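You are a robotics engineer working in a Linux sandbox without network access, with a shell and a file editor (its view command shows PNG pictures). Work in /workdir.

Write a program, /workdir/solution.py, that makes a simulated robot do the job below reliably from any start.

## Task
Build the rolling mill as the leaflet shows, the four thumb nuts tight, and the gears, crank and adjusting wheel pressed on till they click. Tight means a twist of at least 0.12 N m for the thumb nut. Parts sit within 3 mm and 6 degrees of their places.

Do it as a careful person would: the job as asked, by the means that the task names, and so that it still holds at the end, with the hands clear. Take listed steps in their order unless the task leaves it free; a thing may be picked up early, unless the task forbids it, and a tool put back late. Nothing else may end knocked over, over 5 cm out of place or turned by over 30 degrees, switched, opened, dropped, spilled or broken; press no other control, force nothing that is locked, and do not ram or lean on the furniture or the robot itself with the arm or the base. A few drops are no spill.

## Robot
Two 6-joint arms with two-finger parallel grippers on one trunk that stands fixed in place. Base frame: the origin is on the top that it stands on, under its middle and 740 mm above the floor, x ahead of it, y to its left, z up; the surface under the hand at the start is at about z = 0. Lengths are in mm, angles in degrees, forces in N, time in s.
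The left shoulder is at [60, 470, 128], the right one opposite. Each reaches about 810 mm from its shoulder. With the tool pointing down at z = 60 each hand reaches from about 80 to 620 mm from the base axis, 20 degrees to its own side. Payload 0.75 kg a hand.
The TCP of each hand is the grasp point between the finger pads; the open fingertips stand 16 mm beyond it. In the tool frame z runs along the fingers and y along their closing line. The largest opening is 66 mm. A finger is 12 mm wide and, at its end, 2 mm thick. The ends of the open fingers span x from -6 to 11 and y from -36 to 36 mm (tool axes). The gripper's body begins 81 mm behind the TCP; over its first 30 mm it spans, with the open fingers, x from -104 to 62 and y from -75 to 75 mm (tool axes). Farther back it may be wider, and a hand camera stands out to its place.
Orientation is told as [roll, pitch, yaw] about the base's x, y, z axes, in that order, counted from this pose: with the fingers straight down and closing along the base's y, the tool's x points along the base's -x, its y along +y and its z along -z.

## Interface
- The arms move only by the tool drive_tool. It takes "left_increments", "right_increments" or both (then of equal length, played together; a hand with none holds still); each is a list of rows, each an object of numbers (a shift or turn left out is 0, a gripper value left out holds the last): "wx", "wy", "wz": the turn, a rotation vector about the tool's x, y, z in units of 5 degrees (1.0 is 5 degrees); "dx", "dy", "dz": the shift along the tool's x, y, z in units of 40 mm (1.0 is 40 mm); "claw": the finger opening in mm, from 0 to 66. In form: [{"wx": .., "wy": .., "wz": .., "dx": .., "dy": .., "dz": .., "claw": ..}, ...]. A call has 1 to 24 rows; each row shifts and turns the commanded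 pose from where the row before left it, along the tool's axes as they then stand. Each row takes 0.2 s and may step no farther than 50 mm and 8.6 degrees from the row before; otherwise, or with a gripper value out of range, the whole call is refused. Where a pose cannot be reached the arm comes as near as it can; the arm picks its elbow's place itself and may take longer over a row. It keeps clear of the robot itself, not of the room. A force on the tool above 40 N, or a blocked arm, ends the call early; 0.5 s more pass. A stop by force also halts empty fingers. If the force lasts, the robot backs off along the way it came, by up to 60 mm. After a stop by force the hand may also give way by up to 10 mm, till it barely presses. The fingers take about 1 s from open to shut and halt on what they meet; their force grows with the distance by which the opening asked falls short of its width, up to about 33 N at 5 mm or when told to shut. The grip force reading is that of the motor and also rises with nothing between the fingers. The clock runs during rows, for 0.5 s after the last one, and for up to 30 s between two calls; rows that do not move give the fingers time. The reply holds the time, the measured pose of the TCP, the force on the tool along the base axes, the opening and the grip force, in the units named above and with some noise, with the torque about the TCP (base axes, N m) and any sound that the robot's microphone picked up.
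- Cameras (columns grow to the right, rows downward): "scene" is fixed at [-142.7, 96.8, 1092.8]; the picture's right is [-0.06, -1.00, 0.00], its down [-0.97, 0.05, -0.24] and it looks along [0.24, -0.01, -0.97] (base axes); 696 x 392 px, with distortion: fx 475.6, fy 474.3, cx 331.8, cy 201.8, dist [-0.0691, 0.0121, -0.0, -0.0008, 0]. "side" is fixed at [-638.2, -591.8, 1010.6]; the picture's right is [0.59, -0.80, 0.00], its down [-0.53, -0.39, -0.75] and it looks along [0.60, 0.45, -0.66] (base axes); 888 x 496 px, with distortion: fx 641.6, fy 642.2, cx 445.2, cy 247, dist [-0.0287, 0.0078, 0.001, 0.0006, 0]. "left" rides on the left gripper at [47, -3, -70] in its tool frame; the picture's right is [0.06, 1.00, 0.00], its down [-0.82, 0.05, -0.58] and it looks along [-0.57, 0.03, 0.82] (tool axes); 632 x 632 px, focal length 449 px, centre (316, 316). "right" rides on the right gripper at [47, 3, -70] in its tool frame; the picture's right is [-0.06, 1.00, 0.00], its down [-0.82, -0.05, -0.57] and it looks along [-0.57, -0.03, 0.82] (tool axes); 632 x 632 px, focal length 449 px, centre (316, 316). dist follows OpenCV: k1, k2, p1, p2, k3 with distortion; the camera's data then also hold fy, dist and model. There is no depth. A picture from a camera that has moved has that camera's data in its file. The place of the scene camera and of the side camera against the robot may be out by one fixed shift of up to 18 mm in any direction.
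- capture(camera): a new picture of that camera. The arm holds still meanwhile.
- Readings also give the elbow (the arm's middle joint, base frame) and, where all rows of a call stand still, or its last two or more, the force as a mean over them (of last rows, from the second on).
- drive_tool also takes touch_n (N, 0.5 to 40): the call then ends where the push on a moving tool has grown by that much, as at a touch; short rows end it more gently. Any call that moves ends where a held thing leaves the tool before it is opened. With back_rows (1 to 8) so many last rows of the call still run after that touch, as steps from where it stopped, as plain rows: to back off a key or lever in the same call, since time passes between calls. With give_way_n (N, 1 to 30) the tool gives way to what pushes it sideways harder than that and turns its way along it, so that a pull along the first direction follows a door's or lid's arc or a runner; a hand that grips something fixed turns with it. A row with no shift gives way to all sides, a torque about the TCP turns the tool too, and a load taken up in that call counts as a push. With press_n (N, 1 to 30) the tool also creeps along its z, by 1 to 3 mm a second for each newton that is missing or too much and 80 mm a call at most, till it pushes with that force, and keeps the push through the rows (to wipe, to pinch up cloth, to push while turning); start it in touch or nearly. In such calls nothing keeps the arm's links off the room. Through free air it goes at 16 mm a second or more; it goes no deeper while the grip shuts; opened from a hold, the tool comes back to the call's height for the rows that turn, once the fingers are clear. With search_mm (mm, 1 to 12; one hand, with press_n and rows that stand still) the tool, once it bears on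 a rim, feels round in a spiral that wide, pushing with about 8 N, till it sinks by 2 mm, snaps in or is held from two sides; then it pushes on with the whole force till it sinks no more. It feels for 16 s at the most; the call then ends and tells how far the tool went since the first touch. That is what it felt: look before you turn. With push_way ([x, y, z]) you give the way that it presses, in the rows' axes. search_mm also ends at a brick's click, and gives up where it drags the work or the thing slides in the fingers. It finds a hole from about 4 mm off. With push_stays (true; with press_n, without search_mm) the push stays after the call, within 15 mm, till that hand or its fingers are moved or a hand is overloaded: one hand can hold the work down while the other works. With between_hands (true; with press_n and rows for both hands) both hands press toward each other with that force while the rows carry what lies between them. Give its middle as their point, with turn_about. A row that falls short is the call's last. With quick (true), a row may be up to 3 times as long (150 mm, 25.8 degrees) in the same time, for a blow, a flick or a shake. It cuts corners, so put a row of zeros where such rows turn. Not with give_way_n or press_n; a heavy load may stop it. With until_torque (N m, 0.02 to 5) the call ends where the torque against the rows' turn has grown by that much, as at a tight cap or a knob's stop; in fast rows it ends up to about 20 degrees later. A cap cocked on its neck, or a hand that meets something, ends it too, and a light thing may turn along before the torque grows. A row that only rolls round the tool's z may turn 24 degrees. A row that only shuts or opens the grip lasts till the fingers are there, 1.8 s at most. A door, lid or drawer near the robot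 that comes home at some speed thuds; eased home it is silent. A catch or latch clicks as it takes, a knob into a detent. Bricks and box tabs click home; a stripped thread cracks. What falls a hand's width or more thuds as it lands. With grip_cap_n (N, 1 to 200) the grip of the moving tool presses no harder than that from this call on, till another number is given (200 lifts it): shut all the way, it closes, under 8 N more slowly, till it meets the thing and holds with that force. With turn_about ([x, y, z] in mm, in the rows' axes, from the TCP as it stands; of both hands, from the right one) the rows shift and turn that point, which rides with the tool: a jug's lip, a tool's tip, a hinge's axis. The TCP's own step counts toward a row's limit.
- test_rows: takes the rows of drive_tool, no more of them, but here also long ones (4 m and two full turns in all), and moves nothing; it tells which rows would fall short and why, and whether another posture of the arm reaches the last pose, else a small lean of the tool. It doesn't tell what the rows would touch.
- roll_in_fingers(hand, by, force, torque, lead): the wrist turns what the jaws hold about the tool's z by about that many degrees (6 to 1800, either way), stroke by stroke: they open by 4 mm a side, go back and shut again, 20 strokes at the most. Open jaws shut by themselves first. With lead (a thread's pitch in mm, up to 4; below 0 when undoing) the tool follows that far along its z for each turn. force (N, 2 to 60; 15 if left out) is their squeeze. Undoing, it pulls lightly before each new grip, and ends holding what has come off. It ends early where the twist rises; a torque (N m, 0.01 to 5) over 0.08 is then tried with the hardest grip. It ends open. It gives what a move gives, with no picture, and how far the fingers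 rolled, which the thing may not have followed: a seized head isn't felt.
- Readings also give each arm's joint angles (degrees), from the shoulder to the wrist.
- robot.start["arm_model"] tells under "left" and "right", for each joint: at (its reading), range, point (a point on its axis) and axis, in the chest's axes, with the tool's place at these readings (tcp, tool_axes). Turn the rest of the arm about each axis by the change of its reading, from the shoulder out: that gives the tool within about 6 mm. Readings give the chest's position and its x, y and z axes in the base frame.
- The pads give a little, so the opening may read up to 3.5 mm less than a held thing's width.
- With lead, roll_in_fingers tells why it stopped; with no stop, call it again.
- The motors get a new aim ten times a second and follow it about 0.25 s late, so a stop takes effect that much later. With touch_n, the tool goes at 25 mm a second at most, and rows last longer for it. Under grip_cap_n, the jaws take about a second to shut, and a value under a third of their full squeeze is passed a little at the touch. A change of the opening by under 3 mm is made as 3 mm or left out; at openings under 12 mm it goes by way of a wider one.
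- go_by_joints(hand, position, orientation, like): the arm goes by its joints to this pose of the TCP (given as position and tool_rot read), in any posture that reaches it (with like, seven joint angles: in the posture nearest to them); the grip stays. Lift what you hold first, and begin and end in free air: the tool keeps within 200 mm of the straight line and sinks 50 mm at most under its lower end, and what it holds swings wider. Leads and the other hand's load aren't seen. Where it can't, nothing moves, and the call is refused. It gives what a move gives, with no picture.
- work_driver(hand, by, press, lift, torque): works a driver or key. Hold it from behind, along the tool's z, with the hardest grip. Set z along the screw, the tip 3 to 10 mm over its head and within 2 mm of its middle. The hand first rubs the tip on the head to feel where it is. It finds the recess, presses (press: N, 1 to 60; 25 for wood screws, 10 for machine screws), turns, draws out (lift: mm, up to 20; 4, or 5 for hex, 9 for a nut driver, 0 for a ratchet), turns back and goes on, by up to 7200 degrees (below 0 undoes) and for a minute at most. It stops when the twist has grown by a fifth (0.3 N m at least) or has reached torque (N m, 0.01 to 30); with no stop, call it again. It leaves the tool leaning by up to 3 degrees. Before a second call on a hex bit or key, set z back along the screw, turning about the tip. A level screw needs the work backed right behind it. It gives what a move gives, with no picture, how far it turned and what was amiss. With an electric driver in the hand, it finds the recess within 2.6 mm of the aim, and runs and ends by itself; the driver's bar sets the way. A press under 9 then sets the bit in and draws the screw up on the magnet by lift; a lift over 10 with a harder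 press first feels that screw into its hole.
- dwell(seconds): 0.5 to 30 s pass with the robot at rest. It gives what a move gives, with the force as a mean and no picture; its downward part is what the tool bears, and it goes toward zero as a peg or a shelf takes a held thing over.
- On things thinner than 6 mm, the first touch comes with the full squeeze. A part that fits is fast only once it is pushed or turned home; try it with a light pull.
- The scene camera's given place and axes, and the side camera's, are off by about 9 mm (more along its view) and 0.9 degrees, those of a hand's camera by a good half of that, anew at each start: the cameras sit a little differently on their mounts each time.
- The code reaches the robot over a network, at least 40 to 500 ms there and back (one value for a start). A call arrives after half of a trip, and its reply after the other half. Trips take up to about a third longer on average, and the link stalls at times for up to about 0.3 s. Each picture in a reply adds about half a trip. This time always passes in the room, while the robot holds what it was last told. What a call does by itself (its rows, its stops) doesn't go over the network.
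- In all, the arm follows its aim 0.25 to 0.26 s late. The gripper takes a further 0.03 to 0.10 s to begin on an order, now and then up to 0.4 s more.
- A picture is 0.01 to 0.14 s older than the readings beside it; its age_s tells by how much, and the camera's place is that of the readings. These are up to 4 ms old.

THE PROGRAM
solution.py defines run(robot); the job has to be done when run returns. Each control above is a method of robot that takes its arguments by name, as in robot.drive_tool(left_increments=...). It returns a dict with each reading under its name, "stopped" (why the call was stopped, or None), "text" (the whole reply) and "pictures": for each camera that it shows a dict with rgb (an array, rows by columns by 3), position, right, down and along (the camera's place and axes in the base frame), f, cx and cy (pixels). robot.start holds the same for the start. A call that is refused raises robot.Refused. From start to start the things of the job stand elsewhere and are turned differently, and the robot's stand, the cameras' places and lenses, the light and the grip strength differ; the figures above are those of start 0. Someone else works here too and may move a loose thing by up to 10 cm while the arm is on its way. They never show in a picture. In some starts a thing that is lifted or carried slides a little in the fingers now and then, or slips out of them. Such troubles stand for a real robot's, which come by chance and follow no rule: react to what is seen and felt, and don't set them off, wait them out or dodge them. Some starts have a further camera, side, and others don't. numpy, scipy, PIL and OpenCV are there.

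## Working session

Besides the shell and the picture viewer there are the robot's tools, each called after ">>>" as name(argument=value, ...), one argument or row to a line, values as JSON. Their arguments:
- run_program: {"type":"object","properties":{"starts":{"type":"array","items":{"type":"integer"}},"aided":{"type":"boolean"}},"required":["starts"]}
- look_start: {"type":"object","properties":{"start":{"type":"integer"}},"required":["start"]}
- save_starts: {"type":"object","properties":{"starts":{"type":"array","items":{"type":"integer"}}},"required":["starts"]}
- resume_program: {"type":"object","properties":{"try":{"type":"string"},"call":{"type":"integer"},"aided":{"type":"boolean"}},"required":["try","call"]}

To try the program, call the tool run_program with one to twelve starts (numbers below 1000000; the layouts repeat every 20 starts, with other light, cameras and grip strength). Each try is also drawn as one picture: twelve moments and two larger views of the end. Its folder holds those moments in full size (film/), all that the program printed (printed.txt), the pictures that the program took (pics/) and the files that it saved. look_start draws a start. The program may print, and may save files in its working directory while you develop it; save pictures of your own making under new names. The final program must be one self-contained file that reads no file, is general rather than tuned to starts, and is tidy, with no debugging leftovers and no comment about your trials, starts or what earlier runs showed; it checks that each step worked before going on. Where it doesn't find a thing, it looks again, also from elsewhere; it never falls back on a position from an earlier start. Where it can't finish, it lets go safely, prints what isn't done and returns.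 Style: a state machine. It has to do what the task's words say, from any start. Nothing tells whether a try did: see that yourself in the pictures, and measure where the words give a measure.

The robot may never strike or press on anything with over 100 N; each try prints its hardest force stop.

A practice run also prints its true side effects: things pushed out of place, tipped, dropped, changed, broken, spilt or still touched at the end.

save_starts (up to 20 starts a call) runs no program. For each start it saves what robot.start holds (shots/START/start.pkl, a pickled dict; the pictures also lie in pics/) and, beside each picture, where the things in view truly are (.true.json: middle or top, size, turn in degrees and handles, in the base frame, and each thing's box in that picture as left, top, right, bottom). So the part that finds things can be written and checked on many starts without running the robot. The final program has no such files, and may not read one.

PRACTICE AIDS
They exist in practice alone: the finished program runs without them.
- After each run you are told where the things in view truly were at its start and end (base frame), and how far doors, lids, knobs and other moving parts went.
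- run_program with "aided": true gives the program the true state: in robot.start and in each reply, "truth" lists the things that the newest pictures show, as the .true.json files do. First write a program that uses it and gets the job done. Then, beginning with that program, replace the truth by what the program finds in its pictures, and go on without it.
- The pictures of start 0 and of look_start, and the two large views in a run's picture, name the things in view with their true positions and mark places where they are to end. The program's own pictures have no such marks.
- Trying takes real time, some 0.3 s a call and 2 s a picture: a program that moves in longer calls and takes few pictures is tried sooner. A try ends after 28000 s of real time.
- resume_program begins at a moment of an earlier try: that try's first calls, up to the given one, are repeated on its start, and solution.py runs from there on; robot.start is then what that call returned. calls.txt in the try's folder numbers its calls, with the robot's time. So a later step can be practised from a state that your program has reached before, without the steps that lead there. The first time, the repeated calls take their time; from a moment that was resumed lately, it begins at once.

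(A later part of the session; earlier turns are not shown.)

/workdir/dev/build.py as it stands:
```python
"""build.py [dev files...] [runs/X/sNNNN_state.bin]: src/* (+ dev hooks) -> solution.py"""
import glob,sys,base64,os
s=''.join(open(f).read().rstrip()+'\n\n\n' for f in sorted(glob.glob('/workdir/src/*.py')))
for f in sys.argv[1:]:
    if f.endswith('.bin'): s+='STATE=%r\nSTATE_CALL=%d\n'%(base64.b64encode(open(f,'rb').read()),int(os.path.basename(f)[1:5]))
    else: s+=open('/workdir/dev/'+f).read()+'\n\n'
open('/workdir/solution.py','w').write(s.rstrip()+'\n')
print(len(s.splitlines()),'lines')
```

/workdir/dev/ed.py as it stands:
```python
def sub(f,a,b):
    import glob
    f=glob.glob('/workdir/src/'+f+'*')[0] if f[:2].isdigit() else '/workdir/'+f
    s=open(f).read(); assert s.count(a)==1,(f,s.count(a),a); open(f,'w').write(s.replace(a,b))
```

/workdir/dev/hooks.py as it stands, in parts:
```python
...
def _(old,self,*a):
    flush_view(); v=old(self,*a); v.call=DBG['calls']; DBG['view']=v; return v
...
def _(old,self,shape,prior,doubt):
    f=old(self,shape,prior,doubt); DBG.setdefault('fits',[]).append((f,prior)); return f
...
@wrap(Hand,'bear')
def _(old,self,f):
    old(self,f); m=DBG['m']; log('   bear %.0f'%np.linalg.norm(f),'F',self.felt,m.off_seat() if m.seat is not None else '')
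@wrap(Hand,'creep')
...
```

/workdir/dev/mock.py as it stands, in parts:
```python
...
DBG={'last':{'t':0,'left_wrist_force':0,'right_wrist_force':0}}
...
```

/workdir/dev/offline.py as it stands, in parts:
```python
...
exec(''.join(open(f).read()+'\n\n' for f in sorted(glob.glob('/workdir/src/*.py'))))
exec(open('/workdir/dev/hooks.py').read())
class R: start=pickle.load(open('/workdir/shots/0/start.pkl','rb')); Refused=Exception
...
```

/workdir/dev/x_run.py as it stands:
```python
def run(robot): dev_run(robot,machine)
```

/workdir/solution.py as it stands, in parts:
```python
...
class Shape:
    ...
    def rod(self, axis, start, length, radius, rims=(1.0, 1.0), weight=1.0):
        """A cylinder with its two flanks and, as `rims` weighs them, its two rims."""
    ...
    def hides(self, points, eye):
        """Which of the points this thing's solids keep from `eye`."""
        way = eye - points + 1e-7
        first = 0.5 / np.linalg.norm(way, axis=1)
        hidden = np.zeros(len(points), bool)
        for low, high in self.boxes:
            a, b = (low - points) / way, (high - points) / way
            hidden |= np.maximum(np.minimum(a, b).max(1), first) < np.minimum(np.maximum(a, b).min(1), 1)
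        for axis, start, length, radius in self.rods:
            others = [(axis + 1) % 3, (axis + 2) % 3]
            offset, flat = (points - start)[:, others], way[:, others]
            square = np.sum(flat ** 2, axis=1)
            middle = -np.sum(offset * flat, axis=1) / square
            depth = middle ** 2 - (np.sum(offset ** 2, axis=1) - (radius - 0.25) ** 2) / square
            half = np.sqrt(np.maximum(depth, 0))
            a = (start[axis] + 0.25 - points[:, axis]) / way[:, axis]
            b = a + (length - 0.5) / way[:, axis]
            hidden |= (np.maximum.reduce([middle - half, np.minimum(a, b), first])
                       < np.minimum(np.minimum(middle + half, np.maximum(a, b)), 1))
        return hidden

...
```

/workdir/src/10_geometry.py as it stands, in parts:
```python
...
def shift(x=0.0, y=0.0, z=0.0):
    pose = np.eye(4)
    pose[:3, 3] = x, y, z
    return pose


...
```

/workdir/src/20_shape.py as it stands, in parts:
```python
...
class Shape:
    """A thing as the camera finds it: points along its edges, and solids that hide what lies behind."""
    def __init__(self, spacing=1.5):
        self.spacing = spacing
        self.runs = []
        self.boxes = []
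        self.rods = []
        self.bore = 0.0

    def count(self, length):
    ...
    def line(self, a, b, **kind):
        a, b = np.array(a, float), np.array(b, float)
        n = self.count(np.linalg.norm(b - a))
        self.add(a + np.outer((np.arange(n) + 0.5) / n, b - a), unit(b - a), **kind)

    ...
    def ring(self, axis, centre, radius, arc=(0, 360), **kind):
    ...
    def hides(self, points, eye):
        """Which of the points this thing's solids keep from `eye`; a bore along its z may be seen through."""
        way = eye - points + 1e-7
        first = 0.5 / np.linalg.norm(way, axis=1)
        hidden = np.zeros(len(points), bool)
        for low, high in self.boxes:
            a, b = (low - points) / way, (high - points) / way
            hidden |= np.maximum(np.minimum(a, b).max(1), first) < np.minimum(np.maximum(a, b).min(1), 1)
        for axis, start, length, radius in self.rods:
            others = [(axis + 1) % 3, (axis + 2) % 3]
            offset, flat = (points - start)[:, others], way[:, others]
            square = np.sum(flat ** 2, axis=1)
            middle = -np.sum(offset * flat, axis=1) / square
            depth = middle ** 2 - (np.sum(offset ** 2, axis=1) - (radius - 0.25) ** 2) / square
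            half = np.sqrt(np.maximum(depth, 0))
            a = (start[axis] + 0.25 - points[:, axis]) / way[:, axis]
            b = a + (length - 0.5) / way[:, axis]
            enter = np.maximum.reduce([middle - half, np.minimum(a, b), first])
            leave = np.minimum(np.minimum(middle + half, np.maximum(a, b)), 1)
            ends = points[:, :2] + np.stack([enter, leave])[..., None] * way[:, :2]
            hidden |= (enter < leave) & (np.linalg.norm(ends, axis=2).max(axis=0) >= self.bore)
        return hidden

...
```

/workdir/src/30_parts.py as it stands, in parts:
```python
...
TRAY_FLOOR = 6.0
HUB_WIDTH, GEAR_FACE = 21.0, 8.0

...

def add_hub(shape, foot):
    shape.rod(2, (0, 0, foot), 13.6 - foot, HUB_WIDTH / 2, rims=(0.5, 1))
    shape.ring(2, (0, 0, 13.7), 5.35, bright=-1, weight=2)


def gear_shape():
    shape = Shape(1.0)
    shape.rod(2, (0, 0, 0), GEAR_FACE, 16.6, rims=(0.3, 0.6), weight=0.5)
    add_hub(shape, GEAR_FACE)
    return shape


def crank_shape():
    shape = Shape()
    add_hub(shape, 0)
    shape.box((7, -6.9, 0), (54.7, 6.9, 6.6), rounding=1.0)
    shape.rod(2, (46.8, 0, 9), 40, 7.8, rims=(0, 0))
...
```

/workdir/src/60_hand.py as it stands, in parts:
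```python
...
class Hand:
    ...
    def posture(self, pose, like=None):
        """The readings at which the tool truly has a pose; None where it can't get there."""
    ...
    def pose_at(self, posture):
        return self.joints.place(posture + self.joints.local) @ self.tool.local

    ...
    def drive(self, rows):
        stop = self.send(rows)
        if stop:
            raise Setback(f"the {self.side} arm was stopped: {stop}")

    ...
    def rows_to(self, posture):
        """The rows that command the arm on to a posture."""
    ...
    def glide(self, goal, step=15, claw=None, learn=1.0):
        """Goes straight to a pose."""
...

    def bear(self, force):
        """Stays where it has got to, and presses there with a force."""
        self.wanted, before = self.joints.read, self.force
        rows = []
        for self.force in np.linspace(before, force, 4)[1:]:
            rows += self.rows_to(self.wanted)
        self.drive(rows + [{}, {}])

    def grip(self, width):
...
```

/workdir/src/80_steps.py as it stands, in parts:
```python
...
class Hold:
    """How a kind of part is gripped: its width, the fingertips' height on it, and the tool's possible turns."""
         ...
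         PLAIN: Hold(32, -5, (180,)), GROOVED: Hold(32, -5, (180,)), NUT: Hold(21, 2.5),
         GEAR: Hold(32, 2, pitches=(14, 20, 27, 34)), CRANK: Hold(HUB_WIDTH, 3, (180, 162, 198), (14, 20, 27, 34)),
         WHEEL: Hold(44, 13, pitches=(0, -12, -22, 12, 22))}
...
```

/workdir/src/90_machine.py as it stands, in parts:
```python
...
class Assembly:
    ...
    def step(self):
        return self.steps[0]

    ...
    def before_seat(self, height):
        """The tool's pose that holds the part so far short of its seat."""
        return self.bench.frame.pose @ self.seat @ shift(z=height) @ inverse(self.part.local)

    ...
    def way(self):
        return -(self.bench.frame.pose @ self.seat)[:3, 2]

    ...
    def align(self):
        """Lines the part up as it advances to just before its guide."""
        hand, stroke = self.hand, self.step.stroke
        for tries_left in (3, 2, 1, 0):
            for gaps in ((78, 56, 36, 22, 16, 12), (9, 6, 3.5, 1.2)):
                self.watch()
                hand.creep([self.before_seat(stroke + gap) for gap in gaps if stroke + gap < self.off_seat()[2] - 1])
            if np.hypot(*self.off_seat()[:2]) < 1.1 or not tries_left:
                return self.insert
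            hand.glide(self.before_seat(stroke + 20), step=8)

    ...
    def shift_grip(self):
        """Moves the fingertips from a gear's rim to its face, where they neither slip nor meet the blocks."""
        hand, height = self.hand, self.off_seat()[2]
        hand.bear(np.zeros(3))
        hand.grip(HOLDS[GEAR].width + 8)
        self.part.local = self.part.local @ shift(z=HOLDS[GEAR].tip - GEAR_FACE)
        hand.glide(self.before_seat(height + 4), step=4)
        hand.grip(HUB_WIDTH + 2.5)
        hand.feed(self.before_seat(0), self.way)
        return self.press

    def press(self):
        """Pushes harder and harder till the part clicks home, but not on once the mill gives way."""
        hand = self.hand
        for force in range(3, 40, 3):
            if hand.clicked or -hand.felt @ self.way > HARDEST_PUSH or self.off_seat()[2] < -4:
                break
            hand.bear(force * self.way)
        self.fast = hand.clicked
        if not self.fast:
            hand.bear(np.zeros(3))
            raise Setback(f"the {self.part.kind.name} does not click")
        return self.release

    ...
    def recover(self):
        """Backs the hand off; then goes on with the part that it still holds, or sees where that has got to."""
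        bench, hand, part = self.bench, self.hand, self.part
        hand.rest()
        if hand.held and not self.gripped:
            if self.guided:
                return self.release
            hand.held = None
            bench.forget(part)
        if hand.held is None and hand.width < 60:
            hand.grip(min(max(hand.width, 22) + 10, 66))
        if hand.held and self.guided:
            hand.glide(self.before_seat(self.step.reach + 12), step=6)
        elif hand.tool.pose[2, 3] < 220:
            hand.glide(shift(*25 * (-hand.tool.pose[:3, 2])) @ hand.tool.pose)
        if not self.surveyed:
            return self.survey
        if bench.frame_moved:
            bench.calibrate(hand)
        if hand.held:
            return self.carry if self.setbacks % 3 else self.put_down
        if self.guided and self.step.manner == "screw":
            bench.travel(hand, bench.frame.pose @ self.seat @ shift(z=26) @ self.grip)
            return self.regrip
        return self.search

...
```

```bash
cd /workdir && cat > /tmp/g/e2.py <<'EOF'
exec(open('/workdir/dev/ed.py').read())
sub('20','''        self.rods = []
        self.bore = 0.0
''','''        self.rods = []
''')
sub('20','''        """Which of the points this thing's solids keep from `eye`; a bore along its z may be seen through."""''','''        """Which of the points this thing's solids keep from `eye`."""''')
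sub('20','''            enter = np.maximum.reduce([middle - half, np.minimum(a, b), first])
            leave = np.minimum(np.minimum(middle + half, np.maximum(a, b)), 1)
            ends = points[:, :2] + np.stack([enter, leave])[..., None] * way[:, :2]
            hidden |= (enter < leave) & (np.linalg.norm(ends, axis=2).max(axis=0) >= self.bore)
''','''            hidden |= (np.maximum.reduce([middle - half, np.minimum(a, b), first])
                       < np.minimum(np.minimum(middle + half, np.maximum(a, b)), 1))
''')
sub('30','''def add_hub(shape, foot):
    shape.rod(2, (0, 0, foot), 13.6 - foot, HUB_WIDTH / 2, rims=(0.5, 1))
    shape.ring(2, (0, 0, 13.7), 5.35, bright=-1, weight=2)


def gear_shape():
    shape = Shape(1.0)
    shape.rod(2, (0, 0, 0), GEAR_FACE, 16.6, rims=(0.3, 0.6), weight=0.5)
    add_hub(shape, GEAR_FACE)
    return shape


def crank_shape():
    shape = Shape()
    add_hub(shape, 0)
''','''def add_hub(shape, foot, chamfer, bright):
    shape.rod(2, (0, 0, foot), 13.5 - foot, HUB_WIDTH / 2, rims=(0.5, 0.7))
    shape.ring(2, (0, 0, 14), 10, weight=0.7)
    shape.ring(2, (0, 0, 14), 5.2 + chamfer, weight=0.7)
    shape.ring(2, (0, 0, 14 - chamfer), 5.2, bright=bright, weight=1.2)


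def gear_shape():
    shape = Shape(1.0)
    shape.rod(2, (0, 0, 0), GEAR_FACE, 16.6, rims=(0, 0), weight=0)
    shape.ring(2, (0, 0, GEAR_FACE), 15.6, weight=0.6)
    add_hub(shape, GEAR_FACE, 0.5, -1)
    return shape


def crank_shape():
    shape = Shape(1.2)
    add_hub(shape, 0, 1.2, 0)
''')
sub('30','HUB_WIDTH, GEAR_FACE = 21.0, 8.0','HUB_WIDTH, GEAR_FACE = 21.1, 8.0')
sub('60','''    def bear(self, force):
        """Stays where it has got to, and presses there with a force."""
        self.wanted, before = self.joints.read, self.force
        rows = []
        for self.force in np.linspace(before, force, 4)[1:]:
            rows += self.rows_to(self.wanted)
        self.drive(rows + [{}, {}])
''','''    def bear(self, force, posture=None):
        """Presses with a force, in a posture or else where it has got to."""
        before, rows = self.force, []
        for self.force in np.linspace(before, force, 4)[1:]:
            rows += self.rows_to(self.joints.read if posture is None else posture)
        self.drive(rows + [{}, {}])

    def relax(self):
        self.bear(np.zeros(3))

    def push(self, force, way):
        """Presses along a direction, following what gives way only along that line."""
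        pose = self.pose_at(self.wanted)
        self.bear(force * way, self.posture(shift(*way * ((self.tool.pose - pose)[:3, 3] @ way)) @ pose, self.wanted))
''')
import re
f='/workdir/src/90_machine.py'; s=open(f).read()
s=s.replace('hand.bear(np.zeros(3))','hand.relax()').replace('hand.bear(force * self.way)','hand.push(force, self.way)')
s=s.replace('hand.glide(self.before_seat(stroke + 20), step=8)','hand.glide(self.before_seat(stroke + 20), step=8, learn=0)')
s=s.replace('hand.glide(self.before_seat(height + 4), step=4)','hand.glide(self.before_seat(height + 4), step=4, learn=0)')
s=s.replace('hand.glide(self.before_seat(self.step.reach + 12), step=6)','hand.glide(self.before_seat(self.step.reach + 12), step=6, learn=0)')
open(f,'w').write(s)
sub('dev/hooks.py','''def _(old,self,f):
    old(self,f); m=DBG['m']''','''def _(old,self,f,*a):
    old(self,f,*a); m=DBG['m']''')
sub('80','GEAR: Hold(32, 2, pitches','GEAR: Hold(32, 1.3, pitches')
EOF
python3 /tmp/g/e2.py && grep -n "relax\|push(\|learn=0" src/90_machine.py && cat dev/mock.py | head -70
```

```text
229:            hand.glide(self.before_seat(stroke + 20), step=8, learn=0)
246:        hand.relax()
249:        hand.glide(self.before_seat(height + 4), step=4, learn=0)
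260:            hand.push(force, self.way)
263:            hand.relax()
316:            hand.relax()
356:            hand.glide(self.before_seat(self.step.reach + 12), step=6, learn=0)
377:        hand.relax()
391:                    hand.glide(self.before_seat(self.step.reach + 12), step=6, learn=0)
"""dry run on a kinematic mock: reach, clearance and code errors on all layouts"""
import glob,json,sys,time
exec(''.join(open(f).read()+'\n\n' for f in sorted(glob.glob('/workdir/src/*.py'))))
np.set_printoptions(precision=1,suppress=True,linewidth=200)
import pickle
DBG={'last':{'t':0,'left_wrist_force':0,'right_wrist_force':0}}
def log(*a): pass
NAMES={k.name:k for k in STOCK}
def layout(n):
    seen={}
    for f in sorted(glob.glob(f'/workdir/shots/{n}/pics/*.true.json')):
        for t in json.load(open(f))['things']: seen[(t['name'],tuple(t['centre']))]=t
    out=[]; gears=[]
    for t in seen.values():
        x,y,_=t['centre']
        if t['name']=='mill frame': out.append((FRAME,shift(x,y,0)@turn(Z,t['yaw'])))
        else:
            k=NAMES[t['name']]; yaw=t['yaw']
            if k in(PLAIN,GROOVED): yaw=(yaw%90)-180 if (yaw%90)>45 else (yaw%90)-90; T=shift(x,y,22)@turn(Z,yaw)@shift(-15 if k is PLAIN else -6)
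            else: T=shift(x,y,6)@turn(Z,yaw)
            out.append((k,T))
            if k is GEAR: gears.append(T)
    g=max(gears,key=lambda T:T[1,3]); ref=inverse(shift(154.1,-167.4,6)@turn(Z,-96.5))
    out+=[(CRANK,g@ref@shift(91.1,-174.5,6)@turn(Z,-96.5)),(WHEEL,g@ref@shift(134.5,-304.3,6))]
    return out
class Robot:
    Refused=type('Refused',(Exception,),{})
    def __init__(s,n): s.start=pickle.load(open(f'/workdir/shots/{n}/start.pkl','rb')); s.n=0
    def reply(s,text=''):
        s.n+=1; r={'stopped':None,'text':text+'heard: click'}
        for side,h in s.m.bench.hands.items():
            q=h.wanted; T=h.joints.place(q)
            r[side+'_joint angles']=np.insert(q,2,0); r[side+'_position']=T[:3,3]; r[side+'_tool_rot']=Rotation.from_matrix((T@DOWNWARD)[:3,:3]).as_euler('xyz',degrees=True)
            r[side+'_wrist_force']=r[side+'_wrist_torque']=[0,0,0]; r[side+'_grip_width']=s.w.get(side,66)
        return r
    w={}
    def drive_tool(s,**k):
        for side in('left','right'):
            for row in k.get(side+'_increments',[]):
                if 'claw' in row: s.w[side]=row['claw'] or HOLDS[s.m.part.kind].width
        return s.reply()
    def dwell(s,**k): return s.reply()
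    def go_by_joints(s,**k): return s.reply()
    def roll_in_fingers(s,**k): return s.reply('the twist rose tight')
Bench.view=lambda s,h,shot=None:None
Hand.photo=lambda s:(None,None)
Bench.sight=lambda s,*a,**k:True
old_route=Bench.route
def route(s,hand,goal):
    p=old_route(s,hand,goal); c=s.clearances(hand,p,hand.hull()); e=s.clearances(hand,[hand.wanted,p[-1]],hand.hull()).min(0)
    short=np.minimum(e-1,MARGIN)-c.min(0)
    if c.min()<7: NOTES.append('route %s %s col%d gap %.0f (ends %.0f)'%(M.state,M.step.kind.name[:6] if M.steps else '',c.min(0).argmin(),c.min(),e[c.min(0).argmin()]))
    return p
Bench.route=route
if __name__=='__main__':
  verbose='-v' in sys.argv
  for n in [int(a) for a in sys.argv[1:] if a!='-v'] or range(20):
    r=Robot(n); M=r.m=Assembly(r); b=M.bench; NOTES=[]; t0=time.time(); M.state='park'
    for k,T in layout(n): b.things.append(Thing(b.belief,k)); b.things[-1].local=T
    b.frame=[t for t in b.things if t.kind is FRAME][0]
    for h in b.hands.values(): b.park(h)
    M.hand=b.hands['left']; st=M.choose; minq3=180
    while st:
        M.state=st.__name__; h=M.hand; minq3=min(minq3,h.wanted[2])
        if M.state in('grasp','release','screw'):
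            c=b.clearances(h,[h.wanted],h.hull(HOLDS[M.part.kind].width+(14 if M.state=='grasp' else 10))[:len(BODY)+24],M.part)[0]
            c[1]+=6
            if verbose: print(' ',M.state,M.step.kind.name,h.side,'q',h.wanted.round(0),'gap %.1f col %d'%(c.min(),c.argmin()),'body %.0f'%b.clearances(h,[h.wanted],BODY)[0].min())
            elif c.min()<(-2.5 if M.state=='release' else 2) or c[2:5].min()<7: NOTES.append('%s %s gap %.1f col%d'%(M.state,M.step.kind.name[:6],c.min(),c.argmin()))
        if M.state=='grasp' and M.part.kind in(GEAR,CRANK,WHEEL): NOTES.append('%s%.0f'%(M.part.kind.name[0],np.degrees(np.arccos(-M.grip[2,2]))))
```

```bash
cd /workdir && time python3 dev/mock.py 4 && python3 dev/build.py hooks.py x_run.py
```

```text
The rolling mill is built.
4 [131.  22.] -70 calls 545 q3 47 24s ['sweep (-160, 40) from -150', 'sweep (-60, 160) from -43', 'g14', 'q45 -67 -64', 'g14', 'q45 -68 -60', 'c14', 'q45 -67 -64', 'a0']
1921 lines
real	0m24.180s
user	0m24.294s
sys	0m0.064s
```

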